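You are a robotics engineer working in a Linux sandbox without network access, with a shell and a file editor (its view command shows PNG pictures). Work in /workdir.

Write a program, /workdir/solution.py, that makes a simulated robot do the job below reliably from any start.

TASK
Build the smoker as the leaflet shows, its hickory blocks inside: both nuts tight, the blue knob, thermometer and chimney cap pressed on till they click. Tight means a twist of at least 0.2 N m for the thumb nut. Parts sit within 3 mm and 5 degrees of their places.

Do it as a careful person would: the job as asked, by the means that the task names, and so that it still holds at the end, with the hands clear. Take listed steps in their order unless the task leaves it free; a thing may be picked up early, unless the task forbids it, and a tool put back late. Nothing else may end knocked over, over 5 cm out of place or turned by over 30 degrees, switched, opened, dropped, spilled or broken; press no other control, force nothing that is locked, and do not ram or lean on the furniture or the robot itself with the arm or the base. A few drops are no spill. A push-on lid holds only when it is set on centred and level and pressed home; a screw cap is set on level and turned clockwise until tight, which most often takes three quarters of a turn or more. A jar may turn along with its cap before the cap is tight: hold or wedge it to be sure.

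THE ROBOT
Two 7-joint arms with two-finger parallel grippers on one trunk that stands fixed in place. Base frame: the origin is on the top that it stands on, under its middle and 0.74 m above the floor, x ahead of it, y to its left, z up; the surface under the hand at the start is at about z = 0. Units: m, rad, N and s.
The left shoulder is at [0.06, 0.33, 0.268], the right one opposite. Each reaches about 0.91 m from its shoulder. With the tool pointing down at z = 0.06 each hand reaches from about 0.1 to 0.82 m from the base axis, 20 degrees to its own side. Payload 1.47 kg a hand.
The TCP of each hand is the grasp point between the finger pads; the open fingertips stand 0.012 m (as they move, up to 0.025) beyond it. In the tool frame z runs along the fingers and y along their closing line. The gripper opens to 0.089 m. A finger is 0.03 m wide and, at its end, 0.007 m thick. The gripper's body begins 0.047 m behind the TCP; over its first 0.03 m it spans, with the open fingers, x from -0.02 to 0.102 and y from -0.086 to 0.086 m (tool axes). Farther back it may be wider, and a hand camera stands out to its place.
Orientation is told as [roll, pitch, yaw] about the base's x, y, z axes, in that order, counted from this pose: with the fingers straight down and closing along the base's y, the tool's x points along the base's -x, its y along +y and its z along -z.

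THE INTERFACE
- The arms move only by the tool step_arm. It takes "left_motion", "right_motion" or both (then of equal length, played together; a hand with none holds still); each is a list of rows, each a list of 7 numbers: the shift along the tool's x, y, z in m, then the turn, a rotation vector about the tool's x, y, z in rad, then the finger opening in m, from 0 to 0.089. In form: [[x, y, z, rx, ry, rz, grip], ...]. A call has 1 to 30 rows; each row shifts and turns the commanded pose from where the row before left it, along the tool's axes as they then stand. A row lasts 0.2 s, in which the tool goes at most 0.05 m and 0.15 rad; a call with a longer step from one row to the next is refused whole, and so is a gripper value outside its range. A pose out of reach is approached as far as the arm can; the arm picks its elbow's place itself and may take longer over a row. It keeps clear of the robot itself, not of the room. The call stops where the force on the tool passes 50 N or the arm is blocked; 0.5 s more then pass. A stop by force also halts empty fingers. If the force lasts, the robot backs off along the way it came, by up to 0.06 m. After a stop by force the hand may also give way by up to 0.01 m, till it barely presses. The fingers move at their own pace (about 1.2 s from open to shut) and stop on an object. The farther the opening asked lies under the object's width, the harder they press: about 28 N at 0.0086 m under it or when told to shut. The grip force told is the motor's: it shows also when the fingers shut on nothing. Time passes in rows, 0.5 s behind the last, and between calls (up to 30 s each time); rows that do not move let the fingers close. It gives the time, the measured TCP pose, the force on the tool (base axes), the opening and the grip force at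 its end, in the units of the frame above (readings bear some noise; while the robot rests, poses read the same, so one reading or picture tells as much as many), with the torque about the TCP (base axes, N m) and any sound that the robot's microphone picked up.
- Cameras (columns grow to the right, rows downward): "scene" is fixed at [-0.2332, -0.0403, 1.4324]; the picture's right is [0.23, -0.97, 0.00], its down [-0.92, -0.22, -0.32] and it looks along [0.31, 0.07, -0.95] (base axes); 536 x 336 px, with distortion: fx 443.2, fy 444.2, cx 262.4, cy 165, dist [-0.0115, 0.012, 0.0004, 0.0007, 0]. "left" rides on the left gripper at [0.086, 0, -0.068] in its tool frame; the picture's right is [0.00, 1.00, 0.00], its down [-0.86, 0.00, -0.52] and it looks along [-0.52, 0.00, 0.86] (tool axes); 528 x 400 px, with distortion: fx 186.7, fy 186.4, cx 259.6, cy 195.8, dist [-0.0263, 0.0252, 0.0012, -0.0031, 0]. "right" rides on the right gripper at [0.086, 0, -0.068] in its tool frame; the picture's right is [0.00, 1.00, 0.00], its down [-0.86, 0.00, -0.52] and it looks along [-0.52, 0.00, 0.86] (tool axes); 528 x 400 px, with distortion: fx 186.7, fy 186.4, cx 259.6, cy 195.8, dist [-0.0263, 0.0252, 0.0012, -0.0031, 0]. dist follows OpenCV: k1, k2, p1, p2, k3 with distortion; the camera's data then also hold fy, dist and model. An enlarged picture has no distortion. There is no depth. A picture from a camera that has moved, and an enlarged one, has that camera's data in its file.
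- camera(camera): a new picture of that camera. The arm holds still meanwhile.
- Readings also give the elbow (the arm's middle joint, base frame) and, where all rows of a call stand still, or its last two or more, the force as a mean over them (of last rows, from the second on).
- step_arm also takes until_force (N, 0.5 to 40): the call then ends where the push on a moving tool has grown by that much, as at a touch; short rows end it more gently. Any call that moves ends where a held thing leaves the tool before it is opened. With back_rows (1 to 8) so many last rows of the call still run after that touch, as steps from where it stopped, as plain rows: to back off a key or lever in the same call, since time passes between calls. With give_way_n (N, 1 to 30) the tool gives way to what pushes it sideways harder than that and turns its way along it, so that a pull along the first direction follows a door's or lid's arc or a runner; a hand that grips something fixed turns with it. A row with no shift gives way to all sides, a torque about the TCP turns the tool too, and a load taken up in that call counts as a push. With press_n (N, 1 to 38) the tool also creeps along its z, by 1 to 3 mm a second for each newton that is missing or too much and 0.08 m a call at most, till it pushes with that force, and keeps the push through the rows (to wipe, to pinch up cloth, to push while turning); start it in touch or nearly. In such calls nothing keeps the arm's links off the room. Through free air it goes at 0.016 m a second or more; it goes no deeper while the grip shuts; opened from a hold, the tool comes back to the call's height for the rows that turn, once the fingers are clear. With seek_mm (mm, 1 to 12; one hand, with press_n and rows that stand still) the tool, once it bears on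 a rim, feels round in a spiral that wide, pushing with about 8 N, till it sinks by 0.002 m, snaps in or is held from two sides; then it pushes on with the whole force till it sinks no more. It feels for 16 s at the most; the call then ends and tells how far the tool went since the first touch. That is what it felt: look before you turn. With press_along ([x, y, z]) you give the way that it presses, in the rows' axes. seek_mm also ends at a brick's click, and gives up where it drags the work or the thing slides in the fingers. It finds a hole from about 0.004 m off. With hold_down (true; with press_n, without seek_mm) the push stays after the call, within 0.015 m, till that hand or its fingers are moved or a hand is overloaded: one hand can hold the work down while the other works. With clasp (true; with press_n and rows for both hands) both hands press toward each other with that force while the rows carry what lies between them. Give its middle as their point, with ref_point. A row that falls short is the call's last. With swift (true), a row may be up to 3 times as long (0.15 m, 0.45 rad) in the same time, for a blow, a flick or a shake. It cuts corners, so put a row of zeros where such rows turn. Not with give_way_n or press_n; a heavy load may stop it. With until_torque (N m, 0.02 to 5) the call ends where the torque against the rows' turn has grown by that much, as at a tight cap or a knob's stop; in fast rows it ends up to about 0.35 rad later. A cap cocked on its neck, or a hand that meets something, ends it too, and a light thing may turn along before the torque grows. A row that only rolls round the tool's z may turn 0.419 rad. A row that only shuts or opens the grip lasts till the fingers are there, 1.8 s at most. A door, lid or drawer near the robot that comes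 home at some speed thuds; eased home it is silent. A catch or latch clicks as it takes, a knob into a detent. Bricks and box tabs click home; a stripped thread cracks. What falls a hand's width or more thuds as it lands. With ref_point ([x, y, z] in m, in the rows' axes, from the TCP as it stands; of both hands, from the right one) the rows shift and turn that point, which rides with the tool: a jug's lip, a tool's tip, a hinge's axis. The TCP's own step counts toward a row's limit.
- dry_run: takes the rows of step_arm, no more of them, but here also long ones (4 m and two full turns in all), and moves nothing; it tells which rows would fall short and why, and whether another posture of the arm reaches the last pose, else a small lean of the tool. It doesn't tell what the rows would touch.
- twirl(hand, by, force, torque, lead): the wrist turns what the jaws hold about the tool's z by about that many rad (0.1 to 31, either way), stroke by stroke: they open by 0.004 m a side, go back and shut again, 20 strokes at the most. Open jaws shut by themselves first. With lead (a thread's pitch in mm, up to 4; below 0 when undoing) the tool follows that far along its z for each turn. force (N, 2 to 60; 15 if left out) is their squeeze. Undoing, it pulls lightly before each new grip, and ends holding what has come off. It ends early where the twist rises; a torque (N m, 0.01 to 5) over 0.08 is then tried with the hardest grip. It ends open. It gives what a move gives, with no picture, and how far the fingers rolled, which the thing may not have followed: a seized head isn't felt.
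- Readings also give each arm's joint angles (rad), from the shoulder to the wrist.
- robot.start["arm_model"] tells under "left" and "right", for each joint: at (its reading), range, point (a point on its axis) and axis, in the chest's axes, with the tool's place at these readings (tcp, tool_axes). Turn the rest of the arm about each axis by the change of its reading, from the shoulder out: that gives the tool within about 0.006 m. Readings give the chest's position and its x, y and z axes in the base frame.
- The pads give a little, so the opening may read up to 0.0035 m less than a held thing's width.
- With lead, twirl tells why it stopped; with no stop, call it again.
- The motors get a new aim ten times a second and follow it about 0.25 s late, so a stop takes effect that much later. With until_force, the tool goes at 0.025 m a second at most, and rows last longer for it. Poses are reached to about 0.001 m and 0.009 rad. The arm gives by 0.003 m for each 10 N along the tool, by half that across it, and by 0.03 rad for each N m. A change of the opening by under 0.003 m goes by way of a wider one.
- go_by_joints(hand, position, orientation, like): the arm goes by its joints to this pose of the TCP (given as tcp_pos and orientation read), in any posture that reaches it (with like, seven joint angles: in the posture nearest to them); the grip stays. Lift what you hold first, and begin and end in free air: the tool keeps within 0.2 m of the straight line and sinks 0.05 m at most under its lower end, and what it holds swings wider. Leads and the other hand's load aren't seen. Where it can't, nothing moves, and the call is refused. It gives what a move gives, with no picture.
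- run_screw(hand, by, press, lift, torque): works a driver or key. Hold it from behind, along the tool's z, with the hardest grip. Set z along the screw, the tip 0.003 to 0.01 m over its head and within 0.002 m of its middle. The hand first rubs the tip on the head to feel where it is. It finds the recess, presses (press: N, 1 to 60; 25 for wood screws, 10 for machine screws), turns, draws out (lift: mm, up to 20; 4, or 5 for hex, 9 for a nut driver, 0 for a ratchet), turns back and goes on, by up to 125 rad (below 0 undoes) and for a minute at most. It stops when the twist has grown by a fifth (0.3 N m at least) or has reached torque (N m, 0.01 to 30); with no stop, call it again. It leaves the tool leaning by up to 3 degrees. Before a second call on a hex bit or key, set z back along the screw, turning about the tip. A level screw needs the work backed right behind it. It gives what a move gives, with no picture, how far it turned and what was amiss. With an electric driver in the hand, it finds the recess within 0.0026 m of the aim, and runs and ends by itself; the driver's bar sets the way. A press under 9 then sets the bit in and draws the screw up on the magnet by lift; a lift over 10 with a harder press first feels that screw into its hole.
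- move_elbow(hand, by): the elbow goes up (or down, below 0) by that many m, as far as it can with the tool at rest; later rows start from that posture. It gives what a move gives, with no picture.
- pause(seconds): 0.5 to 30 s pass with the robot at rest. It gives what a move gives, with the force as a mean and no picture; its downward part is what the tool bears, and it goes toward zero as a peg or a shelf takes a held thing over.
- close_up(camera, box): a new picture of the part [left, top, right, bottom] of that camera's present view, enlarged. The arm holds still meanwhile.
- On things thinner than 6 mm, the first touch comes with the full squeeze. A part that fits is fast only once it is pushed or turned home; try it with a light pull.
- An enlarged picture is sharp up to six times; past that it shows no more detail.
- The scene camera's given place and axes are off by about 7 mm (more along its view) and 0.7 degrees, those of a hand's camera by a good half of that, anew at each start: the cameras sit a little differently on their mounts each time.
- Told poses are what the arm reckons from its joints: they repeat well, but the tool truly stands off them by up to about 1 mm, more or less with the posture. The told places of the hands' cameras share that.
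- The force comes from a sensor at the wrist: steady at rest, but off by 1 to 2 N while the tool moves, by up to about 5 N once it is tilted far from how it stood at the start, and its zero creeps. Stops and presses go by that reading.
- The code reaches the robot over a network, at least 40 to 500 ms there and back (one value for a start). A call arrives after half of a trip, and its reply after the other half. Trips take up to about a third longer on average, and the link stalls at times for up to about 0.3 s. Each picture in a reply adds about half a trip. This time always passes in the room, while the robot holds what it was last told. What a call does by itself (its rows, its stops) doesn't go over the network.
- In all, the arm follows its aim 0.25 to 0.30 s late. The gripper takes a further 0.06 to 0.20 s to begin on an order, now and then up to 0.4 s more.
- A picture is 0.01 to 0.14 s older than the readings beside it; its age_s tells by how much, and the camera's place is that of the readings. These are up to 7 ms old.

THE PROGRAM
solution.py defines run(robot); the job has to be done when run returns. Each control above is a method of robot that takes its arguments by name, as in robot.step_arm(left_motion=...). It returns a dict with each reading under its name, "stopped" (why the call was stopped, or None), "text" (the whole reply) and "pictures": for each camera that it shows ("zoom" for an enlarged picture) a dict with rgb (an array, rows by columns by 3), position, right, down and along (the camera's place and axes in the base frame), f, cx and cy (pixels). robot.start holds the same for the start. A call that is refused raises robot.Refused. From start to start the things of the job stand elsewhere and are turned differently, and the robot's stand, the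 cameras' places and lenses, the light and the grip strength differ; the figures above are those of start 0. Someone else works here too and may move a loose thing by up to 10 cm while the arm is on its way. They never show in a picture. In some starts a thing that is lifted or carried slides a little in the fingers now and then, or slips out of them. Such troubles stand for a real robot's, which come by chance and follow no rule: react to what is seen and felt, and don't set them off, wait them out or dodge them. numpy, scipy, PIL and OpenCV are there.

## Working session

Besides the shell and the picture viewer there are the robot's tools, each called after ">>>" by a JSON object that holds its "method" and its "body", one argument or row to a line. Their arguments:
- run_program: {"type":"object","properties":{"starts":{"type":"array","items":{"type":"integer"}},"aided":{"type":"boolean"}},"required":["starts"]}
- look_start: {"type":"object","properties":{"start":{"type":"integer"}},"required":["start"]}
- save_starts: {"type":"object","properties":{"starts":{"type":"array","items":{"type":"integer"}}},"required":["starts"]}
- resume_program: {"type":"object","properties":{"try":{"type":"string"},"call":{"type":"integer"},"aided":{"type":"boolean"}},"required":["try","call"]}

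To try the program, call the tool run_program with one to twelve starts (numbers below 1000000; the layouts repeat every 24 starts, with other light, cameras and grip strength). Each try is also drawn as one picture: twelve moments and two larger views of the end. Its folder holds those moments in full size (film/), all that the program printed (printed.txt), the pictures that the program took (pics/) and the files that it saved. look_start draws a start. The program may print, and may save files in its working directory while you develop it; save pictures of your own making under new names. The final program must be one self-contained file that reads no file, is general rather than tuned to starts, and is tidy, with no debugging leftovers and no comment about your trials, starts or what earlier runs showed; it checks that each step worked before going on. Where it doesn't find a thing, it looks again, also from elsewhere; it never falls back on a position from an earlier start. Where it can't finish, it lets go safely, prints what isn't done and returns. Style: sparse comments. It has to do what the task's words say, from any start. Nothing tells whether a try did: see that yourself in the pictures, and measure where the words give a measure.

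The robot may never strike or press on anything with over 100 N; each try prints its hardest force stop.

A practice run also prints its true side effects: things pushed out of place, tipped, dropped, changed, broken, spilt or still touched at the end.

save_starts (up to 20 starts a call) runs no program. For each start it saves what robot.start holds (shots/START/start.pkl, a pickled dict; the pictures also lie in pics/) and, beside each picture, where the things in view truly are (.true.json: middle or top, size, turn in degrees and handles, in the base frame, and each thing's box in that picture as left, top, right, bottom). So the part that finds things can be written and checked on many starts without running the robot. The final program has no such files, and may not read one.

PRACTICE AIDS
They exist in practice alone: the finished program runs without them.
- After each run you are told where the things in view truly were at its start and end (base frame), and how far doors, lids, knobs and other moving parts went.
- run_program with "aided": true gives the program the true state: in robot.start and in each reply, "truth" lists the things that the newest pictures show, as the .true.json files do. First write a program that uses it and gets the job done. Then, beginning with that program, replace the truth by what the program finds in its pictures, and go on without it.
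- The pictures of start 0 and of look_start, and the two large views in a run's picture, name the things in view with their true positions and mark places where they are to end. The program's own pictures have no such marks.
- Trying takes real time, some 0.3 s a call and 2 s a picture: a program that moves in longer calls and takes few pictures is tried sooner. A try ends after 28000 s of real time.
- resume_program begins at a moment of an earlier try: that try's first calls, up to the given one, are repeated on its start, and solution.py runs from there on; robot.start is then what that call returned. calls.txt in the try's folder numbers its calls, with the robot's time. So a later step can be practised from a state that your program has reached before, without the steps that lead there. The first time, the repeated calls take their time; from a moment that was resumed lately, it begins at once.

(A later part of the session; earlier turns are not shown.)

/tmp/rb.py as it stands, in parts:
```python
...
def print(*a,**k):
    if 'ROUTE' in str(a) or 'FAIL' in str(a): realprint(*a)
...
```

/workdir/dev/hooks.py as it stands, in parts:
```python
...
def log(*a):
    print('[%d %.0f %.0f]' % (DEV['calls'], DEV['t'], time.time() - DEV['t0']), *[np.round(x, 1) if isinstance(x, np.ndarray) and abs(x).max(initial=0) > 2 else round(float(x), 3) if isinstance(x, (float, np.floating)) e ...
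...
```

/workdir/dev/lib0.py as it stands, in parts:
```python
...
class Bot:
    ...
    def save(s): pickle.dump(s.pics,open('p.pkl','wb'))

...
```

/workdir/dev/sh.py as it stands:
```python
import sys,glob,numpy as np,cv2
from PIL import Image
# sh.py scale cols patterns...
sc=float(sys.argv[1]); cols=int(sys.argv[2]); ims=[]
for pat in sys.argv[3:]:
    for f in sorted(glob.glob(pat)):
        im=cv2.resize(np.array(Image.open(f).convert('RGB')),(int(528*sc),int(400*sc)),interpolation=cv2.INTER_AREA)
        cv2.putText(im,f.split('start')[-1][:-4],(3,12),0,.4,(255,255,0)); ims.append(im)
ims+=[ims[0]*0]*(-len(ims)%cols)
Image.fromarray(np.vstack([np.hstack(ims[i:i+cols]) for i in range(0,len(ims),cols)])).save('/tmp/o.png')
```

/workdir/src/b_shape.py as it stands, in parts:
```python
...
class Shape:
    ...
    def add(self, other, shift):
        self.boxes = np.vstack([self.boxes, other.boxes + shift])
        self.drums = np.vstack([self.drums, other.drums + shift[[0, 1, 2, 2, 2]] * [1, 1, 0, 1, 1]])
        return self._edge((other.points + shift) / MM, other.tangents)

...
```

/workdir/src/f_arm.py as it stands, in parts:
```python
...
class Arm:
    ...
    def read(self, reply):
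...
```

>>> {"method": "run_program", "body": {
  "starts": [168,170,173,175,176,177,178,179,181,184,185,187]
}}

```text
start 168: the program ran to its end; ended at 1077 s after 565 calls; force stops 0; side effects: none; picture: runs/035_start168/film.png
truly, at the start (base frame, m): smoker firebox middle [0.288, 0.025, 0.024], turned -90.0 degrees; wood pan middle [0.419, -0.104, 0.009], turned -94.0 degrees; hickory block middle [0.281, 0.172, 0.014], turned 176.0 degrees; hickory block middle [0.24, -0.163, 0.014], turned -173.0 degrees; hickory block middle [0.087, -0.135, 0.014], turned 155.0 degrees; hickory block middle [0.468, 0.096, 0.014], turned -44.0 degrees; smoker body middle [0.355, -0.289, 0.035], turned 12.0 degrees; drip pan middle [0.513, -0.075, 0.015], turned -90.0 degrees; half grate middle [0.437, 0.366, 0.012], turned -178.0 degrees; half grate middle [0.463, 0.228, 0.012], turned -38.0 degrees; smoker lid middle [0.282, 0.332, 0.033], turned -97.0 degrees; handle spacer middle [0.083, 0.226, 0.01], turned 60.0 degrees; handle spacer middle [0.063, 0.15, 0.01], turned 124.0 degrees; wooden handle bar middle [0.623, -0.21, 0.006], turned 131.0 degrees; chimney pipe middle [0.419, 0.013, 0.028], turned -25.0 degrees; thumb nut middle [0.544, 0.339, 0.008], turned -179.0 degrees
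truly, at the end (base frame, m): smoker firebox middle [0.288, 0.025, 0.024], turned -90.0 degrees; wood pan middle [0.311, 0.024, 0.023], turned -90.0 degrees; hickory block middle [0.311, 0.071, 0.032], turned -90.0 degrees; hickory block middle [0.311, 0.038, 0.032], turned -90.0 degrees; smoker body middle [0.31, 0.025, 0.075], turned -89.0 degrees; drip pan middle [0.311, 0.024, 0.073], turned -89.0 degrees; half grate middle [0.311, -0.018, 0.102], turned -89.0 degrees; half grate middle [0.311, 0.067, 0.102], turned -89.0 degrees; smoker lid middle [0.309, 0.025, 0.136], turned -89.0 degrees; handle spacer middle [0.308, 0.061, 0.132], turned 90.0 degrees; handle spacer middle [0.195, 0.011, 0.008], turned -174.0 degrees; wooden handle bar middle [0.623, -0.21, 0.006], turned 131.0 degrees; chimney pipe middle [0.419, 0.013, 0.028], turned -25.0 degrees; thumb nut middle [0.544, 0.339, 0.008], turned -179.0 degrees; thumb nut middle [0.556, 0.398, 0.008], turned -68.0 degrees; chimney cap middle [0.153, -0.128, 0.015], turned -90.0 degrees
the spacer slipped out of the fingers
Stopped: no spacer was found. Not fitted: spacer, bar, nut, nut, thermometer, pipe, cap.

start 170: the program ran to its end; ended at 1080 s after 505 calls; force stops 0; side effects: none; picture: runs/035_start170/film.png
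truly, at the start (base frame, m): smoker firebox middle [0.276, 0.104, 0.024], turned -91.0 degrees; wood pan middle [0.411, 0.046, 0.009], turned -88.0 degrees; hickory block middle [0.124, -0.187, 0.014], turned -140.0 degrees; hickory block middle [0.3, -0.222, 0.014], turned -145.0 degrees; hickory block middle [0.339, -0.111, 0.014], turned -169.0 degrees; hickory block middle [0.319, -0.028, 0.014], turned -77.0 degrees; smoker body middle [0.49, -0.196, 0.035], turned -169.0 degrees; drip pan middle [0.513, 0.023, 0.015], turned -85.0 degrees; half grate middle [0.446, 0.463, 0.012], turned -95.0 degrees; half grate middle [0.489, 0.355, 0.012], turned 93.0 degrees; smoker lid middle [0.249, 0.411, 0.033], turned -83.0 degrees; handle spacer middle [0.259, -0.039, 0.01], turned -87.0 degrees; handle spacer middle [0.374, 0.227, 0.01], turned 145.0 degrees; wooden handle bar middle [0.138, 0.047, 0.006], turned 81.0 degrees; chimney pipe middle [0.43, 0.209, 0.028], turned -33.0 degrees; thumb nut middle [0.453, 0.149, 0.008], turned 121.0 degrees
truly, at the end (base frame, m): smoker firebox middle [0.276, 0.104, 0.024], turned -91.0 degrees; wood pan middle [0.298, 0.104, 0.023], turned -91.0 degrees; hickory block middle [0.299, 0.12, 0.032], turned 88.0 degrees; hickory block middle [0.299, 0.15, 0.032], turned -92.0 degrees; smoker body middle [0.298, 0.103, 0.075], turned -91.0 degrees; drip pan middle [0.298, 0.102, 0.073], turned -91.0 degrees; half grate middle [0.298, 0.06, 0.102], turned -91.0 degrees; half grate middle [0.3, 0.144, 0.102], turned 89.0 degrees; smoker lid middle [0.298, 0.102, 0.136], turned -91.0 degrees; handle spacer middle [0.298, 0.067, 0.132], turned -42.0 degrees; handle spacer middle [0.298, 0.138, 0.132], turned 84.0 degrees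; wooden handle bar middle [0.298, 0.102, 0.148], turned 90.0 degrees; chimney pipe middle [0.333, 0.038, 0.15], turned -63.0 degrees; thumb nut middle [0.298, 0.137, 0.161], turned 124.0 degrees; thumb nut middle [0.297, 0.067, 0.161], turned 103.0 degrees; chimney cap middle [0.333, 0.038, 0.185], turned 159.0 degrees
the fingers missed the knob
The smoker is built.

start 173: the program ran to its end; ended at 1211 s after 466 calls; force stops 0; side effects: none; picture: runs/035_start173/film.png
truly, at the start (base frame, m): smoker firebox middle [0.296, 0.018, 0.024], turned -90.0 degrees; wood pan middle [0.44, -0.069, 0.009], turned -90.0 degrees; hickory block middle [0.262, -0.226, 0.014], turned 33.0 degrees; hickory block middle [0.358, -0.123, 0.014], turned -129.0 degrees; hickory block middle [0.264, 0.168, 0.014], turned 68.0 degrees; hickory block middle [0.13, 0.051, 0.014], turned -79.0 degrees; smoker body middle [0.552, -0.24, 0.035], turned 3.0 degrees; drip pan middle [0.513, -0.075, 0.015], turned -90.0 degrees; half grate middle [0.474, 0.413, 0.012], turned 53.0 degrees; half grate middle [0.478, 0.278, 0.012], turned 84.0 degrees; smoker lid middle [0.254, 0.356, 0.033], turned 95.0 degrees; handle spacer middle [0.226, 0.224, 0.01], turned -99.0 degrees; handle spacer middle [0.279, -0.159, 0.01], turned 98.0 degrees; wooden handle bar middle [0.258, -0.329, 0.006], turned -17.0 degrees; chimney pipe middle [0.453, 0.057, 0.028], turned 105.0 degrees; thumb nut middle [0.176, -0.036, 0.008], turned 20.0 degrees
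truly, at the end (base frame, m): smoker firebox middle [0.296, 0.018, 0.024], turned -90.0 degrees; wood pan middle [0.319, 0.017, 0.023], turned -90.0 degrees; hickory block middle [0.319, 0.064, 0.032], turned -90.0 degrees; hickory block middle [0.319, 0.033, 0.032], turned -90.0 degrees; smoker body middle [0.318, 0.018, 0.075], turned -90.0 degrees; drip pan middle [0.318, 0.017, 0.073], turned -90.0 degrees; half grate middle [0.318, -0.025, 0.102], turned 90.0 degrees; half grate middle [0.319, 0.059, 0.102], turned 90.0 degrees; smoker lid middle [0.318, 0.018, 0.136], turned -91.0 degrees; handle spacer middle [0.318, -0.017, 0.132], turned -130.0 degrees; handle spacer middle [0.319, 0.053, 0.132], turned 112.0 degrees; wooden handle bar middle [0.318, 0.017, 0.148], turned 89.0 degrees; chimney pipe middle [0.353, -0.047, 0.15], turned 89.0 degrees; thumb nut middle [0.318, 0.053, 0.161], turned 22.0 degrees; thumb nut middle [0.317, -0.017, 0.161], turned 65.0 degrees; chimney cap middle [0.353, -0.047, 0.185], turned 2.0 degrees
The smoker is built.

start 175: the program ran to its end; ended at 1263 s after 552 calls; force stops 0; side effects: none; picture: runs/035_start175/film.png
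truly, at the start (base frame, m): smoker firebox middle [0.288, 0.125, 0.024], turned -90.0 degrees; wood pan middle [0.421, 0.014, 0.009], turned -96.0 degrees; hickory block middle [0.181, -0.213, 0.014], turned 117.0 degrees; hickory block middle [0.278, -0.039, 0.014], turned 158.0 degrees; hickory block middle [0.188, -0.095, 0.014], turned 50.0 degrees; hickory block middle [0.295, 0.252, 0.014], turned -113.0 degrees; smoker body middle [0.498, -0.171, 0.035], turned 99.0 degrees; drip pan middle [0.505, 0.02, 0.015], turned -92.0 degrees; half grate middle [0.413, 0.485, 0.012], turned -89.0 degrees; half grate middle [0.431, 0.351, 0.012], turned -93.0 degrees; smoker lid middle [0.269, 0.436, 0.033], turned 93.0 degrees; handle spacer middle [0.585, 0.429, 0.01], turned -89.0 degrees; handle spacer middle [0.425, 0.138, 0.01], turned 156.0 degrees; wooden handle bar middle [0.319, -0.165, 0.006], turned 48.0 degrees; chimney pipe middle [0.478, 0.218, 0.028], turned -86.0 degrees; thumb nut middle [0.102, 0.207, 0.008], turned -68.0 degrees
truly, at the end (base frame, m): smoker firebox middle [0.288, 0.125, 0.024], turned -90.0 degrees; wood pan middle [0.311, 0.126, 0.023], turned -90.0 degrees; hickory block middle [0.311, 0.172, 0.032], turned -90.0 degrees; smoker body middle [0.309, 0.125, 0.075], turned 90.0 degrees; drip pan middle [0.309, 0.125, 0.073], turned -90.0 degrees; half grate middle [0.31, 0.082, 0.102], turned -90.0 degrees; half grate middle [0.31, 0.167, 0.102], turned 90.0 degrees; smoker lid middle [0.308, 0.126, 0.136], turned -90.0 degrees; handle spacer middle [0.308, 0.091, 0.132], turned 158.0 degrees; handle spacer middle [0.308, 0.161, 0.132], turned 156.0 degrees; wooden handle bar middle [0.308, 0.126, 0.148], turned 90.0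 degrees; chimney pipe middle [0.343, 0.062, 0.15], turned -117.0 degrees; thumb nut middle [0.308, 0.091, 0.161], turned -36.0 degrees; thumb nut middle [0.308, 0.161, 0.161], turned 63.0 degrees; chimney cap middle [0.343, 0.062, 0.185], turned 149.0 degrees; dial thermometer middle [0.272, 0.186, 0.133], turned 33.0 degrees
the grate does not go into its place
The smoker is built.

start 176: the program ran to its end; ended at 1612 s after 802 calls; force stops 0; side effects: none; picture: runs/035_start176/film.png
truly, at the start (base frame, m): smoker firebox middle [0.288, 0.325, 0.024], turned -90.0 degrees; wood pan middle [0.418, 0.28, 0.009], turned 90.0 degrees; hickory block middle [0.106, 0.148, 0.014], turned -139.0 degrees; hickory block middle [0.597, 0.03, 0.014], turned -71.0 degrees; hickory block middle [0.264, 0.013, 0.014], turned -75.0 degrees; hickory block middle [0.127, 0.028, 0.014], turned -15.0 degrees; smoker body middle [0.42, 0.022, 0.035], turned -92.0 degrees; drip pan middle [0.491, 0.228, 0.015], turned -91.0 degrees; half grate middle [0.395, 0.667, 0.012], turned -82.0 degrees; half grate middle [0.419, 0.495, 0.012], turned -92.0 degrees; smoker lid middle [0.173, 0.626, 0.033], turned 7.0 degrees; handle spacer middle [0.401, 0.392, 0.01], turned -120.0 degrees; handle spacer middle [0.525, 0.372, 0.01], turned 143.0 degrees; wooden handle bar middle [0.33, -0.011, 0.006], turned -91.0 degrees; chimney pipe middle [0.083, 0.466, 0.028], turned 158.0 degrees; thumb nut middle [0.447, 0.414, 0.008], turned -110.0 degrees
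truly, at the end (base frame, m): smoker firebox middle [0.288, 0.325, 0.024], turned -90.0 degrees; wood pan middle [0.31, 0.325, 0.023], turned 90.0 degrees; hickory block middle [0.311, 0.339, 0.032], turned -90.0 degrees; smoker body middle [0.31, 0.325, 0.075], turned -90.0 degrees; drip pan middle [0.31, 0.325, 0.073], turned -90.0 degrees; half grate middle [0.309, 0.283, 0.102], turned 90.0 degrees; half grate middle [0.31, 0.367, 0.102], turned -90.0 degrees; smoker lid middle [0.31, 0.325, 0.136], turned -90.0 degrees; handle spacer middle [0.309, 0.36, 0.132], turned -111.0 degrees; handle spacer middle [0.383, 0.303, 0.01], turned 11.0 degrees; wooden handle bar middle [0.33, -0.011, 0.006], turned -91.0 degrees; chimney pipe middle [0.083, 0.466, 0.028], turned 158.0 degrees; thumb nut middle [0.447, 0.414, 0.008], turned -110.0 degrees; thumb nut middle [0.565, 0.626, 0.008], turned -93.0 degrees; chimney cap middle [0.212, 0.501, 0.015], turned -37.0 degrees; dial thermometer middle [0.259, 0.138, 0.01], turned -60.0 degrees
the left arm was stopped: it fell short
the grate slipped out of the fingers
the spacer slipped out of the fingers
Stopped: no spacer was found. Not fitted: spacer, bar, nut, nut, thermometer, pipe, cap.

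start 177: the program ran to its end; ended at 1244 s after 582 calls; force stops 0; side effects: none; picture: runs/035_start177/film.png
truly, at the start (base frame, m): smoker firebox middle [0.292, 0.241, 0.024], turned -90.0 degrees; wood pan middle [0.43, 0.135, 0.009], turned -90.0 degrees; hickory block middle [0.222, -0.048, 0.014], turned -124.0 degrees; hickory block middle [0.267, 0.015, 0.014], turned -31.0 degrees; hickory block middle [0.14, 0.09, 0.014], turned -73.0 degrees; hickory block middle [0.261, 0.085, 0.014], turned 52.0 degrees; smoker body middle [0.406, -0.081, 0.035], turned -91.0 degrees; drip pan middle [0.506, 0.116, 0.015], turned -89.0 degrees; half grate middle [0.43, 0.569, 0.012], turned -77.0 degrees; half grate middle [0.387, 0.441, 0.012], turned -106.0 degrees; smoker lid middle [0.203, 0.559, 0.033], turned 161.0 degrees; handle spacer middle [0.187, 0.393, 0.01], turned 26.0 degrees; handle spacer middle [0.118, 0.152, 0.01], turned 130.0 degrees; wooden handle bar middle [0.362, 0.081, 0.006], turned -104.0 degrees; chimney pipe middle [0.493, 0.376, 0.028], turned 143.0 degrees; thumb nut middle [0.519, 0.468, 0.008], turned 49.0 degrees
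truly, at the end (base frame, m): smoker firebox middle [0.292, 0.241, 0.024], turned -90.0 degrees; wood pan middle [0.314, 0.241, 0.023], turned -91.0 degrees; hickory block middle [0.314, 0.225, 0.032], turned -91.0 degrees; hickory block middle [0.315, 0.256, 0.032], turned 89.0 degrees; hickory block middle [0.315, 0.287, 0.032], turned 89.0 degrees; smoker body middle [0.313, 0.242, 0.075], turned -90.0 degrees; drip pan middle [0.313, 0.241, 0.073], turned -90.0 degrees; half grate middle [0.313, 0.199, 0.102], turned -90.0 degrees; half grate middle [0.315, 0.283, 0.102], turned 90.0 degrees; smoker lid middle [0.314, 0.241, 0.136], turned -90.0 degrees; handle spacer middle [0.314, 0.275, 0.132], turned 6.0 degrees; wooden handle bar middle [0.314, 0.242, 0.148], turned -90.0 degrees; chimney pipe middle [0.349, 0.176, 0.15], turned 83.0 degrees; thumb nut middle [0.314, 0.206, 0.161], turned 126.0 degrees; thumb nut middle [0.314, 0.276, 0.161], turned -33.0 degrees; chimney cap middle [0.349, 0.176, 0.185], turned -49.0 degrees
the grate does not go into its place
The smoker is built.

start 178: the program ran to its end; ended at 1131 s after 492 calls; force stops 0; side effects: none; picture: runs/035_start178/film.png
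truly, at the start (base frame, m): smoker firebox middle [0.272, 0.074, 0.024], turned -105.0 degrees; wood pan middle [0.433, -0.085, 0.009], turned -89.0 degrees; hickory block middle [0.09, -0.169, 0.014], turned -64.0 degrees; hickory block middle [0.165, -0.126, 0.014], turned 41.0 degrees; hickory block middle [0.305, -0.068, 0.014], turned 107.0 degrees; hickory block middle [0.473, 0.054, 0.014], turned -21.0 degrees; smoker body middle [0.432, -0.275, 0.035], turned -86.0 degrees; drip pan middle [0.513, -0.082, 0.015], turned -92.0 degrees; half grate middle [0.425, 0.36, 0.012], turned -90.0 degrees; half grate middle [0.486, 0.241, 0.012], turned 178.0 degrees; smoker lid middle [0.244, 0.301, 0.033], turned -156.0 degrees; handle spacer middle [0.424, 0.013, 0.01], turned 139.0 degrees; handle spacer middle [0.127, 0.163, 0.01], turned -20.0 degrees; wooden handle bar middle [0.207, -0.213, 0.006], turned -55.0 degrees; chimney pipe middle [0.424, 0.139, 0.028], turned 41.0 degrees; thumb nut middle [0.42, 0.073, 0.008], turned -71.0 degrees
truly, at the end (base frame, m): smoker firebox middle [0.272, 0.074, 0.024], turned -105.0 degrees; wood pan middle [0.293, 0.069, 0.023], turned -105.0 degrees; hickory block middle [0.281, 0.027, 0.032], turned 75.0 degrees; hickory block middle [0.289, 0.055, 0.032], turned 75.0 degrees; hickory block middle [0.304, 0.113, 0.032], turned 76.0 degrees; hickory block middle [0.297, 0.083, 0.032], turned -105.0 degrees; smoker body middle [0.293, 0.07, 0.075], turned -105.0 degrees; drip pan middle [0.293, 0.069, 0.073], turned -105.0 degrees; half grate middle [0.282, 0.028, 0.102], turned -105.0 degrees; half grate middle [0.304, 0.11, 0.102], turned -105.0 degrees; smoker lid middle [0.293, 0.07, 0.136], turned -105.0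 degrees; handle spacer middle [0.301, 0.103, 0.132], turned 155.0 degrees; handle spacer middle [0.283, 0.036, 0.132], turned 99.0 degrees; wooden handle bar middle [0.292, 0.069, 0.148], turned -105.0 degrees; chimney pipe middle [0.31, -0.001, 0.15], turned 11.0 degrees; thumb nut middle [0.302, 0.104, 0.161], turned -153.0 degrees
The smoker is built.

start 179: the program ran to its end; ended at 1182 s after 518 calls; force stops 0; side effects: none; picture: runs/035_start179/film.png
truly, at the start (base frame, m): smoker firebox middle [0.298, 0.146, 0.024], turned -91.0 degrees; wood pan middle [0.43, 0.035, 0.009], turned -90.0 degrees; hickory block middle [0.081, 0.036, 0.014], turned -76.0 degrees; hickory block middle [0.335, -0.009, 0.014], turned 166.0 degrees; smoker body middle [0.562, -0.196, 0.035], turned -171.0 degrees; drip pan middle [0.513, 0.025, 0.015], turned -90.0 degrees; half grate middle [0.508, 0.483, 0.012], turned 130.0 degrees; half grate middle [0.484, 0.341, 0.012], turned -103.0 degrees; smoker lid middle [0.261, 0.401, 0.033], turned -91.0 degrees; handle spacer middle [0.179, 0.249, 0.01], turned 120.0 degrees; handle spacer middle [0.517, 0.243, 0.01], turned -18.0 degrees; wooden handle bar middle [0.304, -0.127, 0.006], turned -75.0 degrees; chimney pipe middle [0.237, -0.01, 0.028], turned -30.0 degrees; thumb nut middle [0.137, 0.413, 0.008], turned 119.0 degrees; thumb nut middle [0.362, 0.372, 0.008], turned 48.0 degrees; chimney cap middle [0.445, 0.244, 0.015], turned 124.0 degrees
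truly, at the end (base frame, m): smoker firebox middle [0.298, 0.146, 0.024], turned -91.0 degrees; wood pan middle [0.321, 0.146, 0.023], turned -91.0 degrees; hickory block middle [0.321, 0.191, 0.032], turned 89.0 degrees; smoker body middle [0.321, 0.147, 0.075], turned -91.0 degrees; drip pan middle [0.321, 0.147, 0.073], turned -91.0 degrees; half grate middle [0.321, 0.105, 0.102], turned -91.0 degrees; half grate middle [0.322, 0.189, 0.102], turned -91.0 degrees; smoker lid middle [0.32, 0.148, 0.136], turned -91.0 degrees; handle spacer middle [0.32, 0.182, 0.132], turned 172.0 degrees; handle spacer middle [0.319, 0.112, 0.132], turned 85.0 degrees; wooden handle bar middle [0.32, 0.147, 0.148], turned -91.0 degrees; chimney pipe middle [0.354, 0.082, 0.15], turned -15.0 degrees; thumb nut middle [0.319, 0.113, 0.161], turned -51.0 degrees; thumb nut middle [0.321, 0.183, 0.161], turned -86.0 degrees; chimney cap middle [0.354, 0.082, 0.185], turned 123.0 degrees; dial thermometer middle [0.285, 0.208, 0.132], turned -159.0 degrees
The smoker is built.

start 181: the program ran to its end; ended at 923 s after 505 calls; force stops 0; side effects: none; picture: runs/035_start181/film.png
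truly, at the start (base frame, m): smoker firebox middle [0.27, 0.028, 0.024], turned -93.0 degrees; wood pan middle [0.422, -0.055, 0.009], turned -104.0 degrees; hickory block middle [0.117, -0.165, 0.014], turned 73.0 degrees; hickory block middle [0.082, -0.085, 0.014], turned 139.0 degrees; hickory block middle [0.304, -0.25, 0.014], turned 16.0 degrees; hickory block middle [0.279, -0.174, 0.014], turned 130.0 degrees; smoker body middle [0.56, -0.338, 0.035], turned -2.0 degrees; drip pan middle [0.512, -0.047, 0.015], turned -93.0 degrees; half grate middle [0.425, 0.412, 0.012], turned 40.0 degrees; half grate middle [0.486, 0.194, 0.012], turned -175.0 degrees; smoker lid middle [0.245, 0.363, 0.033], turned 4.0 degrees; handle spacer middle [0.172, 0.147, 0.01], turned -176.0 degrees; handle spacer middle [0.109, 0.171, 0.01], turned 9.0 degrees; wooden handle bar middle [0.163, -0.253, 0.006], turned 157.0 degrees; chimney pipe middle [0.444, 0.085, 0.028], turned 114.0 degrees; thumb nut middle [0.298, 0.16, 0.008], turned 113.0 degrees
truly, at the end (base frame, m): smoker firebox middle [0.27, 0.028, 0.024], turned -93.0 degrees; wood pan middle [0.293, 0.027, 0.023], turned -93.0 degrees; hickory block middle [0.295, 0.071, 0.032], turned 87.0 degrees; smoker body middle [0.292, 0.027, 0.075], turned 87.0 degrees; drip pan middle [0.292, 0.027, 0.073], turned -93.0 degrees; half grate middle [0.291, -0.016, 0.102], turned 87.0 degrees; half grate middle [0.294, 0.069, 0.102], turned 88.0 degrees; smoker lid middle [0.292, 0.028, 0.136], turned -93.0 degrees; handle spacer middle [0.161, 0.166, 0.008], turned -131.0 degrees; handle spacer middle [0.109, 0.171, 0.01], turned 9.0 degrees; wooden handle bar middle [0.163, -0.253, 0.006], turned 157.0 degrees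; chimney pipe middle [0.444, 0.085, 0.028], turned 114.0 degrees; thumb nut middle [0.298, 0.16, 0.008], turned 113.0 degrees; thumb nut middle [0.241, 0.254, 0.008], turned 65.0 degrees; chimney cap middle [0.257, -0.105, 0.015], turned -172.0 degrees; dial thermometer middle [0.381, -0.171, 0.01], turned -94.0 degrees
the right hand did not get to the spacer
the spacer slipped out of the fingers
no hand can get at the spacer as it seems to lie
no hand can get at the spacer as it seems to lie
the right hand did not get to the spacer
the right hand did not get to the spacer
the right hand did not get to the spacer
no hand can get at the spacer as it seems to lie
no hand can get at the spacer as it seems to lie
no hand can get at the spacer as it seems to lie
no hand can get at the spacer as it seems to lie
no hand can get at the spacer as it seems to lie
no hand can get at the spacer as it seems to lie
no hand can get at the spacer as it seems to lie
Stopped: the spacer could not be fitted. Not fitted: spacer, spacer, bar, nut, nut, thermometer, pipe, cap.

start 184: the program ran to its end; ended at 1243 s after 526 calls; force stops 0; side effects: none; picture: runs/035_start184/film.png
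truly, at the start (base frame, m): smoker firebox middle [0.295, 0.023, 0.024], turned -94.0 degrees; wood pan middle [0.43, -0.065, 0.009], turned -90.0 degrees; hickory block middle [0.229, -0.243, 0.014], turned 137.0 degrees; hickory block middle [0.294, -0.307, 0.014], turned -83.0 degrees; hickory block middle [0.317, -0.113, 0.014], turned -86.0 degrees; hickory block middle [0.108, 0.134, 0.014], turned 138.0 degrees; smoker body middle [0.426, -0.261, 0.035], turned -91.0 degrees; drip pan middle [0.505, -0.059, 0.015], turned -93.0 degrees; half grate middle [0.518, 0.381, 0.012], turned 93.0 degrees; half grate middle [0.452, 0.273, 0.012], turned 82.0 degrees; smoker lid middle [0.212, 0.321, 0.033], turned -89.0 degrees; handle spacer middle [0.382, 0.389, 0.01], turned 108.0 degrees; handle spacer middle [0.115, -0.017, 0.01], turned 179.0 degrees; wooden handle bar middle [0.065, -0.163, 0.006], turned -66.0 degrees; chimney pipe middle [0.443, 0.153, 0.028], turned 4.0 degrees; thumb nut middle [0.112, 0.216, 0.008], turned -158.0 degrees
truly, at the end (base frame, m): smoker firebox middle [0.295, 0.023, 0.024], turned -94.0 degrees; wood pan middle [0.317, 0.021, 0.023], turned -94.0 degrees; hickory block middle [0.321, 0.065, 0.032], turned -94.0 degrees; smoker body middle [0.316, 0.022, 0.075], turned -94.0 degrees; drip pan middle [0.315, 0.022, 0.073], turned -94.0 degrees; half grate middle [0.314, -0.02, 0.102], turned 86.0 degrees; half grate middle [0.32, 0.064, 0.102], turned 86.0 degrees; smoker lid middle [0.315, 0.022, 0.136], turned -94.0 degrees; handle spacer middle [0.313, -0.013, 0.132], turned 109.0 degrees; handle spacer middle [0.317, 0.057, 0.132], turned 175.0 degrees; wooden handle bar middle [0.315, 0.022, 0.148], turned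 85.0 degrees; chimney pipe middle [0.347, -0.044, 0.15], turned -14.0 degrees; thumb nut middle [0.312, -0.013, 0.161], turned 141.0 degrees; thumb nut middle [0.317, 0.057, 0.161], turned 127.0 degrees; chimney cap middle [0.347, -0.044, 0.185], turned 148.0 degrees; dial thermometer middle [0.283, 0.085, 0.132], turned -154.0 degrees
The smoker is built.

start 185: the program ran to its end; ended at 1119 s after 500 calls; force stops 0; side effects: none; picture: runs/035_start185/film.png
truly, at the start (base frame, m): smoker firebox middle [0.218, -0.021, 0.024], turned -87.0 degrees; wood pan middle [0.38, -0.115, 0.009], turned -90.0 degrees; hickory block middle [0.309, -0.186, 0.014], turned -25.0 degrees; hickory block middle [0.09, -0.224, 0.014], turned -39.0 degrees; hickory block middle [0.306, 0.14, 0.014], turned -88.0 degrees; hickory block middle [0.445, 0.034, 0.014], turned 168.0 degrees; smoker body middle [0.439, -0.329, 0.035], turned 153.0 degrees; drip pan middle [0.452, -0.13, 0.015], turned -90.0 degrees; half grate middle [0.467, 0.333, 0.012], turned 95.0 degrees; half grate middle [0.42, 0.2, 0.012], turned -107.0 degrees; smoker lid middle [0.252, 0.275, 0.033], turned -87.0 degrees; handle spacer middle [0.055, 0.15, 0.01], turned -138.0 degrees; handle spacer middle [0.195, -0.164, 0.01], turned 15.0 degrees; wooden handle bar middle [0.258, -0.295, 0.006], turned 173.0 degrees; thumb nut middle [0.413, 0.105, 0.008], turned -134.0 degrees; thumb nut middle [0.12, 0.12, 0.008], turned 80.0 degrees
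truly, at the end (base frame, m): smoker firebox middle [0.218, -0.021, 0.024], turned -87.0 degrees; wood pan middle [0.24, -0.02, 0.023], turned -87.0 degrees; hickory block middle [0.238, 0.025, 0.032], turned -87.0 degrees; hickory block middle [0.242, -0.036, 0.032], turned -87.0 degrees; smoker body middle [0.24, -0.02, 0.075], turned 93.0 degrees; drip pan middle [0.24, -0.021, 0.073], turned -87.0 degrees; half grate middle [0.243, -0.062, 0.102], turned 93.0 degrees; half grate middle [0.239, 0.021, 0.102], turned -88.0 degrees; smoker lid middle [0.24, -0.02, 0.136], turned -87.0 degrees; handle spacer middle [0.242, -0.055, 0.132], turned -4.0 degrees; handle spacer middle [0.238, 0.014, 0.132], turned 12.0 degrees; wooden handle bar middle [0.24, -0.021, 0.148], turned 93.0 degrees; chimney pipe middle [0.279, -0.083, 0.15], turned 116.0 degrees; thumb nut middle [0.242, -0.055, 0.161], turned 142.0 degrees; thumb nut middle [0.238, 0.015, 0.161], turned 58.0 degrees; chimney cap middle [0.279, -0.083, 0.185], turned 14.0 degrees
The smoker is built.

start 187: the program ran to its end; ended at 1192 s after 490 calls; force stops 0; side effects: none; picture: runs/035_start187/film.png
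truly, at the start (base frame, m): smoker firebox middle [0.299, 0.033, 0.024], turned -89.0 degrees; wood pan middle [0.439, -0.025, 0.009], turned 92.0 degrees; hickory block middle [0.297, -0.149, 0.014], turned -44.0 degrees; hickory block middle [0.229, -0.108, 0.014], turned -67.0 degrees; hickory block middle [0.113, -0.113, 0.014], turned -80.0 degrees; hickory block middle [0.107, 0.07, 0.014], turned -173.0 degrees; smoker body middle [0.528, -0.276, 0.035], turned 147.0 degrees; drip pan middle [0.525, -0.075, 0.015], turned -89.0 degrees; half grate middle [0.46, 0.365, 0.012], turned 94.0 degrees; half grate middle [0.458, 0.204, 0.012], turned 54.0 degrees; smoker lid middle [0.268, 0.332, 0.033], turned -98.0 degrees; handle spacer middle [0.082, 0.123, 0.01], turned 157.0 degrees; handle spacer middle [0.083, 0.218, 0.01], turned -161.0 degrees; wooden handle bar middle [0.302, -0.248, 0.006], turned 9.0 degrees; chimney pipe middle [0.283, 0.164, 0.028], turned 84.0 degrees; thumb nut middle [0.145, -0.032, 0.008], turned 27.0 degrees
truly, at the end (base frame, m): smoker firebox middle [0.299, 0.033, 0.024], turned -89.0 degrees; wood pan middle [0.321, 0.033, 0.023], turned 91.0 degrees; smoker body middle [0.32, 0.032, 0.075], turned 91.0 degrees; drip pan middle [0.32, 0.031, 0.073], turned -89.0 degrees; half grate middle [0.321, -0.01, 0.102], turned 91.0 degrees; half grate middle [0.319, 0.074, 0.102], turned 91.0 degrees; smoker lid middle [0.319, 0.032, 0.136], turned -89.0 degrees; handle spacer middle [0.319, 0.066, 0.132], turned -157.0 degrees; handle spacer middle [0.32, -0.004, 0.132], turned -138.0 degrees; wooden handle bar middle [0.319, 0.031, 0.148], turned -89.0 degrees; chimney pipe middle [0.356, -0.032, 0.15], turned -5.0 degrees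; thumb nut middle [0.32, -0.003, 0.161], turned -10.0 degrees; thumb nut middle [0.318, 0.067, 0.161], turned 178.0 degrees; chimney cap middle [0.356, -0.032, 0.185], turned -109.0 degrees; dial thermometer middle [0.282, 0.091, 0.132], turned -105.0 degrees; air knob middle [0.232, 0.032, 0.03], turned 132.0 degrees
the body is not where it was
the right hand did not get to the spacer
The smoker is built.
```

```bash
cd /workdir; cp -r src dev/src_035; for r in 168 176; do echo == $r; dev/lg 035_start$r 12 13 230 | cut -c1-200 | grep -v "^ route" | head -24; done; echo == 181;  dev/lg 035_start181 11 13 260 | grep -v "^ route" | head -34
```

```text
== 168
 STEP 12
 search pipe 1.46 thermometer 1.34 cap 1.63 nut 1.53 nut 1.52 | rest | missing ['spacer']
 fallen 0.89 (313 -589 9) 90 | 0.83 (218 -590 9) 90 | 0.67 (240 -584 9) 90 | 0.64 (334 -584 9) 90 | 0.55 (286 -433 9) 90 | 0.48 (322 -559 9) 90
 CLOSE close080_spacer [ 335.3 -590.2 10.9] tilt 93.215 sup 0.41 hue 0.061 3 [(90, 1), (92, 3), (92, 8), (93, 11), (90, 3), (89, 6), (91, 2), (89, 2)]
 CLOSE close081_spacer [ 217. -590.4 9. ] tilt 88.392 sup 0.429 hue 0.032 3 [(92, 17), (91, 11), (91, 6), (88, 3), (88, 17), (88, 17), (90, 1), (91, -1)]
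 CLOSE close082_spacer [ 298.3 -431.6 8.7] tilt 88.249 sup 0.476 hue 0.328 3 [(91, 18), (88, 22), (90, 14), (90, 15)]
 search pipe 1.47 thermometer 1.30 cap 1.56 nut 1.52 nut 1.56 | rest block 0.83 block 0.77 block 0.72 block 0.72 drip pan 0.72 | missing ['spacer']
 fallen 0.88 (333 -584 9) 90 | 0.88 (358 -585 9) 90 | 0.83 (311 -584 9) 90 | 0.81 (366 -592 9) 90 | 0.79 (345 -585 9) 90 | 0.77 (239 -585 9) 90
 CLOSE close084_spacer [ 311.7 -597.2 3.8] tilt 89.593 sup 0.421 hue 0.124 3 [(89, 12), (89, 12), (91, 12), (91, 11), (89, 10), (86, 8), (88, 4), (90, 14), (89, 1), (89, -1), (89, 9), (90, 9), (91, 6)
 CLOSE close085_spacer [ 365.7 -592.9 9.3] tilt 89.633 sup 0.488 hue 0.093 3 [(91, 14), (88, 8), (90, 17), (95, 16), (89, 15), (90, 17), (89, -3), (90, -4)]
 CLOSE close086_spacer [ 249.8 -590.6 11. ] tilt 88.209 sup 0.358 hue 0.031 3 [(89, 5), (90, 7), (88, 3), (91, 4), (92, 6), (89, 6), (90, 7), (88, 7)]
 search pipe 1.36 thermometer 1.30 cap 1.59 nut 1.55 nut 1.50 | rest block 0.78 block 0.71 | missing ['spacer']
 fallen 0.89 (315 -586 9) 90 | 0.79 (335 -585 9) 90 | 0.78 (261 -585 9) 90 | 0.78 (218 -584 9) 90 | 0.78 (241 -585 9) 90 | 0.70 (228 -585 9) 90
 CLOSE close088_spacer [ 335.8 -587.4 10. ] tilt 92.473 sup 0.381 hue 0.056 3 [(90, 7), (92, 6), (92, 10), (91, 6), (90, 8), (90, 8), (90, 3), (88, 4)]
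 CLOSE close089_spacer [ 267.1 -587.7 11.5] tilt 90.475 sup 0.367 hue 0.082 3 [(92, 7), (90, 9), (92, 7), (92, 6), (89, 8), (88, 9), (89, 0), (88, 1)]
 CLOSE close090_spacer [ 222. -590.8 8.7] tilt 89.846 sup 0.39 hue 0.009 3 [(90, 9), (89, 7), (88, 3), (91, 1), (92, -6), (88, -3), (91, 9), (88, 4), (93, 0), (91, -5), (92, 8), (92, 3)]
 GAVE UP no spacer was found
== 176
 STEP 12
 PLAN spacer [0.524, 0.372] left lean 0 w 0.018 direct 0.279 2.188
 fit092_measure_spacer [0.27 0.18 0. 0. 0. 0. ] sup 0.896 col 0.615
 gripped 16.6 [0.8 0.7 0.8]
 fit093_load_spacer [ 0.14 -0.53 -0. 0.01 -0.01 0. ] sup 0.872 y -0.099
 NOTE ['heard: thud', 'stopped (left hand): the held thing left the tool; the commanded pose is now the measured one']
 TROUBLE the spacer slipped out of the fingers ['heard: thud', 'stopped (left hand): the held thing left the tool; the commanded pose is now the measured one'] [325.5 292.5 241.5]
 CLOSE close094_spacer [312.2 282.7 145.6] tilt 1.883 sup 0.176 hue 5.821 3 [(3, -25), (1, -17), (2, -20), (2, -21), (1, -20), (2, -15), (2, -16), (6, -16)]
 search thermometer 1.41 cap 1.38 nut 1.67 | rest | missing ['spacer']
 fallen 0.56 (271 423 130) 90 | 0.46 (381 302 24) 0 | 0.43 (258 418 130) 90 | 0.41 (106 455 10) 0 | 0.38 (377 302 72) 0 | 0.15 (381 303 28) 0
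 CLOSE close096_spacer [276.7 411.3 135. ] tilt 73.456 sup 0.312 hue 6.009 3 [(95, -16), (108, -13), (83, -17), (73, -11)]
 not reached right [0.38 0.36 0.28] None
 search thermometer 1.22 cap 1.08 nut 1.17 | rest | missing ['spacer']
 fallen 0.45 (100 450 10) 0 | 0.27 (551 186 10) 0 | 0.15 (377 299 24) 0 | 0.06 (538 190 9) 90 | 0.04 (538 201 9) 90 | 0.01 (423 406 23) 90
 search pipe 1.49 thermometer 1.11 cap 1.74 nut 1.66 nut 1.58 | rest block 0.91 block 0.90 block 0.89 block 0.75 | missing ['spacer']
 fallen 0.97 (300 -282 9) 90 | 0.46 (495 -296 10) 0 | 0.26 (374 269 132) 0 | 0.20 (304 -275 10) 0 | 0.17 (356 231 101) 90 | 0.14 (373 -411 9) 90
 CLOSE close099_spacer [ 303.1 -287.5 8.7] tilt 89.269 sup 0.203 hue 0.02 3 [(89, -11), (89, -13), (92, -12), (89, -14)]
 search pipe 1.48 cap 1.70 nut 1.63 nut 1.60 | rest firebox 0.78 drip pan 0.75 wood pan 0.71 wood pan 0.70 | missing ['spacer']
 fallen 0.73 (301 -282 9) 90 | 0.72 (348 -302 9) 90 | 0.46 (349 -292 10) 0 | 0.42 (519 -361 9) 90 | 0.39 (517 -316 9) 90 | 0.39 (519 -397 9) 90
 CLOSE close101_spacer [ 300.9 -278.7 11. ] tilt 88.297 sup 0.301 hue 0.001 3 [(91, -1), (92, -2), (88, 1), (86, -3)]
 CLOSE close102_spacer [ 347.7 -296. 6.9] tilt 83.868 sup 0.303 hue 0.022 3 [(96, -7), (85, -10), (84, -6), (91, -8)]
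 search pipe 1.42 cap 1.70 nut 1.67 nut 1.51 | rest firebox 0.75 wood pan 0.75 wood pan 0.73 drip pan 0.73 block 0.71 | missing ['spacer']
 fallen 0.81 (302 -282 9) 90 | 0.47 (352 -291 10) 0 | 0.45 (516 -313 9) 90 | 0.43 (516 -360 9) 90 | 0.42 (516 -335 9) 90 | 0.40 (516 -321 9) 90
 CLOSE close104_spacer [ 303.5 -279.4 15. ] tilt 86.538 sup 0.268 hue 0.004 3 [(90, -8), (88, -10), (86, -3), (87, 0)]
== 181
 STEP 11
 PLAN spacer [0.173, 0.147] right lean 0 w 0.018 direct 0.909 2.181
 REFUSED right it found no way there; nothing moved from [ 288.5 27. 242.2 -543. 17.9 3049.6] to [ 172.6 146.6 174.6 -0. -0. -1570.8] [[1.23, -0.26, -0.08, 2.33, -0.42, 0.99, 1.42], [-0.6, -0.27, -0.02, 2.05, -0.01, 1.36, 0.01]] [1.34, 0.12, 0.0, 2.05, -0.0, 0
 REFUSED right it found no way there; nothing moved from [ 236.1 89.4 250.4 211.3 -92. -2368.2] to [ 172.6 146.6 174.6 -0. -0. -1570.8] [[1.34, -0.1, -0.08, 2.11, -0.2, 1.09, 0.58], [-0.6, -0.27, -0.02, 2.05, -0.01, 1.36, 0.01]] [1.34, 0.12, 0.0, 2.05, -0.0, 0
 not reached right [0.17 0.15 0.1 ] None
 TROUBLE the right hand did not get to the spacer [] [236.1 89.4 250.4]
 PLAN spacer [0.173, 0.147] left lean -10 w 0.018 direct 1.448 2.226
 fit069_measure_spacer [0.46 0.06 0. 0. 0. 0. ] sup 0.791 col 0.006
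 gripped 18.1 [-0.1 0.3 -0.2]
 fit070_load_spacer [ 0.72 -0.71 0.13 -0. -0. 0. ] sup 0.873 y -0.674
 TROUBLE the spacer slipped out of the fingers [] [170. 143.8 61.9]
 search nut 1.52 nut 1.50 | rest | missing ['spacer']
 fallen 1.03 (162 167 9) 90 | 0.53 (-3 44 9) 90 | 0.51 (159 171 10) 0 | 0.46 (167 166 10) 0 | 0.43 (4 -84 9) 90 | 0.14 (-55 -107 9) 90
 CLOSE close072_spacer [161.5 166. 9.2] tilt 90.772 sup 0.627 hue 0.001 3 [(91, 47), (91, 47), (89, 47), (89, 47)]
 search nut 1.51 nut 1.48 | rest | missing ['spacer']
 fallen 1.02 (163 169 9) 90 | 0.47 (-3 43 9) 90 | 0.42 (158 171 10) 0 | 0.40 (170 163 10) 0 | 0.38 (224 47 109) 90 | 0.25 (224 48 102) 0
 CLOSE close074_spacer [161.1 166.3 8.8] tilt 89.39 sup 0.64 hue 0.002 3 [(89, 51), (89, 51), (91, 51), (91, 51)]
 search nut 1.50 nut 1.55 | rest | missing ['spacer']
 fallen 0.98 (163 168 9) 90 | 0.49 (-8 44 9) 90 | 0.44 (170 164 10) 0 | 0.44 (159 171 10) 0 | 0.39 (225 46 109) 90 | 0.26 (223 47 110) 0
 CLOSE close076_spacer [161.4 166.2 8.8] tilt 89.852 sup 0.603 hue 0.002 3 [(90, 44), (90, 44), (90, 44), (90, 44)]
 PLAN spacer [0.169, 0.16] right lean 0 w 0.018 RELAY 7.52 0.587
 not reached right [0.16 0.17 0.1 ] it fell short
 TROUBLE the right hand did not get to the spacer [] [180.7 135.3 188.9]
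 PLAN spacer [0.169, 0.16] right lean 0 w 0.018 RELAY 24.777 0.587
 not reached right [0.16 0.17 0.1 ] it fell short
 TROUBLE the right hand did not get to the spacer [] [180.3 135.4 188.8]
 PLAN spacer [0.169, 0.16] right lean 0 w 0.018 RELAY 42.034 0.587
 not reached right [0.16 0.17 0.1 ] it fell short
 TROUBLE the right hand did not get to the spacer [] [180. 135.5 189.4]
 search nut 1.52 nut 1.47 | rest | missing ['spacer']
 fallen 1.05 (162 168 9) 90 | 0.53 (-7 44 9) 90 | 0.50 (159 172 10) 0 | 0.43 (168 165 10) 0 | 0.29 (278 -70 24) 0 | 0.16 (326 139 9) 90
 CLOSE close078_spacer [161.2 166.5 8.9] tilt 89.809 sup 0.652 hue 0.0 3 [(90, 54), (90, 54), (90, 54), (90, 54)]
 search nut 1.53 nut 1.48 | rest | missing ['spacer']
 fallen 1.02 (163 168 9) 90 | 0.49 (-3 43 9) 90 | 0.46 (168 164 10) 0 | 0.45 (159 172 10) 0 | 0.33 (224 47 109) 90 | 0.28 (224 48 110) 0
```

```bash
cd /workdir && dev/lg 035_start168 11 12 200 | grep -v "^ route" | head -24; ls runs/035_start168/views*.jpg runs/035_start176/views*.jpg; python3 dev/sh.py 1 1 runs/035_start176/views095.jpg $(ls runs/035_start168/views*.jpg | head -1) runs/035_start181/views071.jpg
```

```text
 STEP 11
 PLAN spacer [0.063, 0.151] right lean -10 w 0.018 direct 1.353 2.229
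 fit068_measure_spacer [-0.19 -0.23 0. 0. 0. 0. ] sup 0.857 col 0.15
 gripped 16.4 [-0.2 0. 0.3]
 fit069_load_spacer [ 0.18 0.41 0.03 0. -0. -0. ] sup 0.933 y 0.154
 NOTE ['heard: thud', 'stopped (right hand): the held thing left the tool; the commanded pose is now the measured one']
 TROUBLE the spacer slipped out of the fingers ['heard: thud', 'stopped (right hand): the held thing left the tool; the commanded pose is now the measured one'] [236.8 11.1 204.9]
 search pipe 1.40 thermometer 1.32 cap 1.56 | rest | missing ['spacer']
 fallen 0.24 (-2 59 9) 90 | 0.22 (407 2 23) 90 | 0.20 (422 31 24) 0 | 0.19 (402 19 23) 90 | 0.18 (243 48 130) 90 | 0.17 (399 10 24) 0
 search pipe 1.54 thermometer 1.34 cap 1.70 | rest | missing ['spacer']
 fallen 0.71 (-7 43 9) 90 | 0.29 (421 31 24) 0 | 0.13 (245 43 130) 90 | 0.12 (400 10 24) 0 | -0.01 (240 46 109) 90 | -0.05 (244 43 132) 0
 CLOSE close072_spacer [-13.4 42.9 9.7] tilt 90.313 sup 0.47 hue 0.025 3 [(90, 5), (88, 5), (90, 6), (90, 6)]
 PLAN spacer [0.083, 0.227] left lean -30 w 0.018 direct 1.064 2.321
 fit073_measure_spacer [0.3 0.08 0. 0. 0. 0. ] sup 0.782 col 0.032
 gripped 18.0 [-0.7 0.1 0.9]
 fit074_load_spacer [ 0.5 0.11 0.29 -0. -0. -0. ] sup 0.867 y 0.064
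 fit075_load_spacer [ 0. -0. 0. 0. -3.5 -0. ] sup 0.869 y 0.064
 fit076_smoker_lid [-0.6 -0.3 0. 0. 0. -8. ] sup 0.678 0.678 [ 311.3 25. -1576. ]
 touch 5 [-0.2 0.2 46.1 -4.3 -1. -2.8] [-0.8 0.3 -0.1] [': F']
 fit077_load_spacer [ 0.6 0. 0.2 0.1 -58. 0. ] sup 0.873 y 0.064
 seek [ 3.5 2.2 -2.4 -0. 6. 7.7] [ 1.1 -1.9 7. ] ['the left tool went since the first touch: [-0.0036, 0.0018, -0.0029]']
 touch 5 [ 0.5 -0.1 -2.4 -0.1 1. 17. ] [ 1.6 -1.1 1. ] [': F']
 fit078_measure_spacer [-0.16 -0.32 0. 0. 0. 0. ] sup 0.807 col 7.206
 STEP 12
runs/035_start168/views001.jpg
runs/035_start168/views070.jpg
runs/035_start168/views071.jpg
runs/035_start168/views079.jpg
runs/035_start168/views083.jpg
runs/035_start168/views087.jpg
runs/035_start176/views001.jpg
runs/035_start176/views002.jpg
runs/035_start176/views021.jpg
runs/035_start176/views031.jpg
runs/035_start176/views039.jpg
runs/035_start176/views071.jpg
runs/035_start176/views095.jpg
runs/035_start176/views097.jpg
runs/035_start176/views098.jpg
runs/035_start176/views100.jpg
runs/035_start176/views103.jpg
```

View /tmp/o.png

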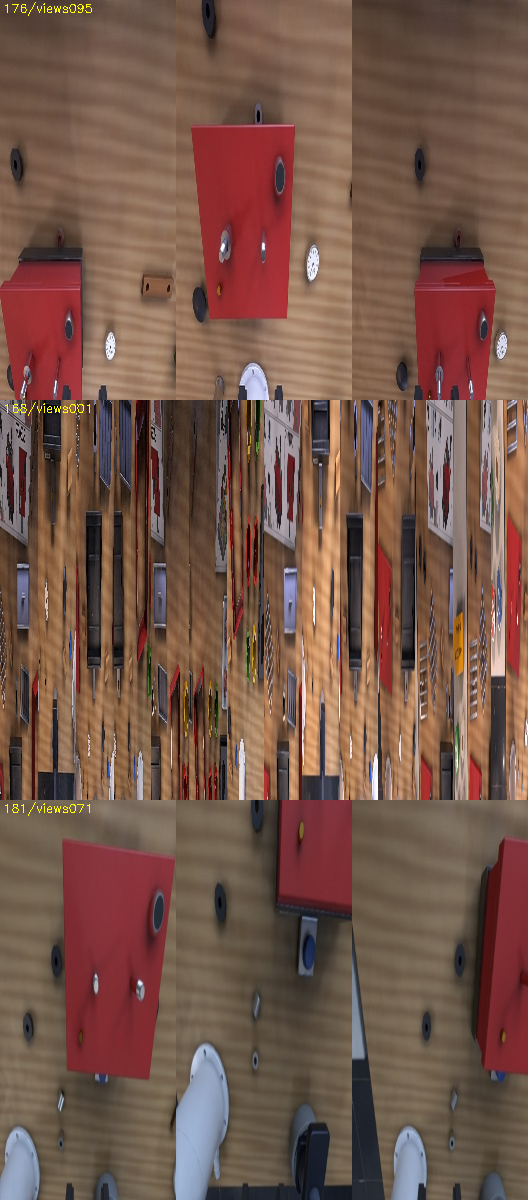

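```bash
cd /workdir && python3 - <<'E'
import glob,re,collections
from PIL import Image
import numpy as np
Image.fromarray(np.vstack([np.array(Image.open('runs/035_start%s.jpg'%n)) for n in ('168/views070','168/views071','176/views095')])).save('/tmp/o.png')
W=collections.defaultdict(list); tot=collections.Counter(); runs=0; rs=set()
for f in sorted(glob.glob('runs/0[23]*/log.txt')):
    txt=open(f).read()
    if 'EV dropped' in txt or 'DRILL' in txt: continue
    runs+=1
    for l in txt.split('\n'):
        m=re.match(r'\[(\d+) (\d+) \d+\] +(.*)',l)
        if not m: continue
        t=int(m[2]); l=m[3]
        if l.startswith('PLAN'): kind=l[5:].split(' [')[0]
        elif l.startswith('gripped'): w=float(l.split()[1]); t0=t; tot[kind]+=1; W[kind].append(w)
        elif 'TROUBLE' in l and 'slipped' in l: print(f[5:17],kind,w,'%ds'%(t-t0),l.split('[')[-1].split()[-1][:-1],end='; '); rs.add(f)
print(tot,runs,len(rs)); print(np.histogram(W['spacer'],[0,15,16,17,17.5,18.5,20]))
E
```

```text
021_start66/ body 2.7 62s 266.9; 021_start72/ pipe 28.0 5s ; 030_start141 spacer 18.0 3s ; 031_start125 grate 4.0 5s 186.8; 031_start125 grate 4.0 3s ; 031_start127 wood pan 54.0 3s 123.6; 031_start127 lid 78.0 4s 117.7; 031_start131 grate 4.2 2s 62.9; 031_start134 spacer 17.7 6s 221.9; 031_start134 pipe 28.6 5s 251.8; 031_start134 pipe 28.6 2s ; 032_start140 body 2.8 3s 133.8; 032_start140 drip pan 4.0 1s 63.5; 032_start140 drip pan 4.0 4s 123.5; 032_start142 wood pan 54.0 5s 109.4; 032_start142 grate 4.0 6s 187.3; 032_start142 spacer 16.4 3s 118.6; 032_start142 nut 26.8 5s 241.1; 032_start150 block 44.0 2s 124.2; 032_start159 drip pan 3.9 3s 163.2; 032_start159 pipe 28.5 1s 83.5; 035_start168 spacer 16.4 9s 204.9; 035_start176 grate 4.0 7s 187.8; 035_start176 spacer 16.6 11s 241.5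; 035_start181 spacer 18.1 1s 61.9; Counter({'block': 324, 'nut': 178, 'grate': 147, 'spacer': 141, 'knob': 94, 'wood pan': 75, 'body': 72, 'drip pan': 72, 'lid': 69, 'pipe': 67, 'bar': 66, 'thermometer': 64, 'cap': 62}) 77 14
(array([ 2,  0, 61,  3, 75,  0]), array([ 0. , 15. , 16. , 17. , 17.5, 18.5, 20. ]))
```

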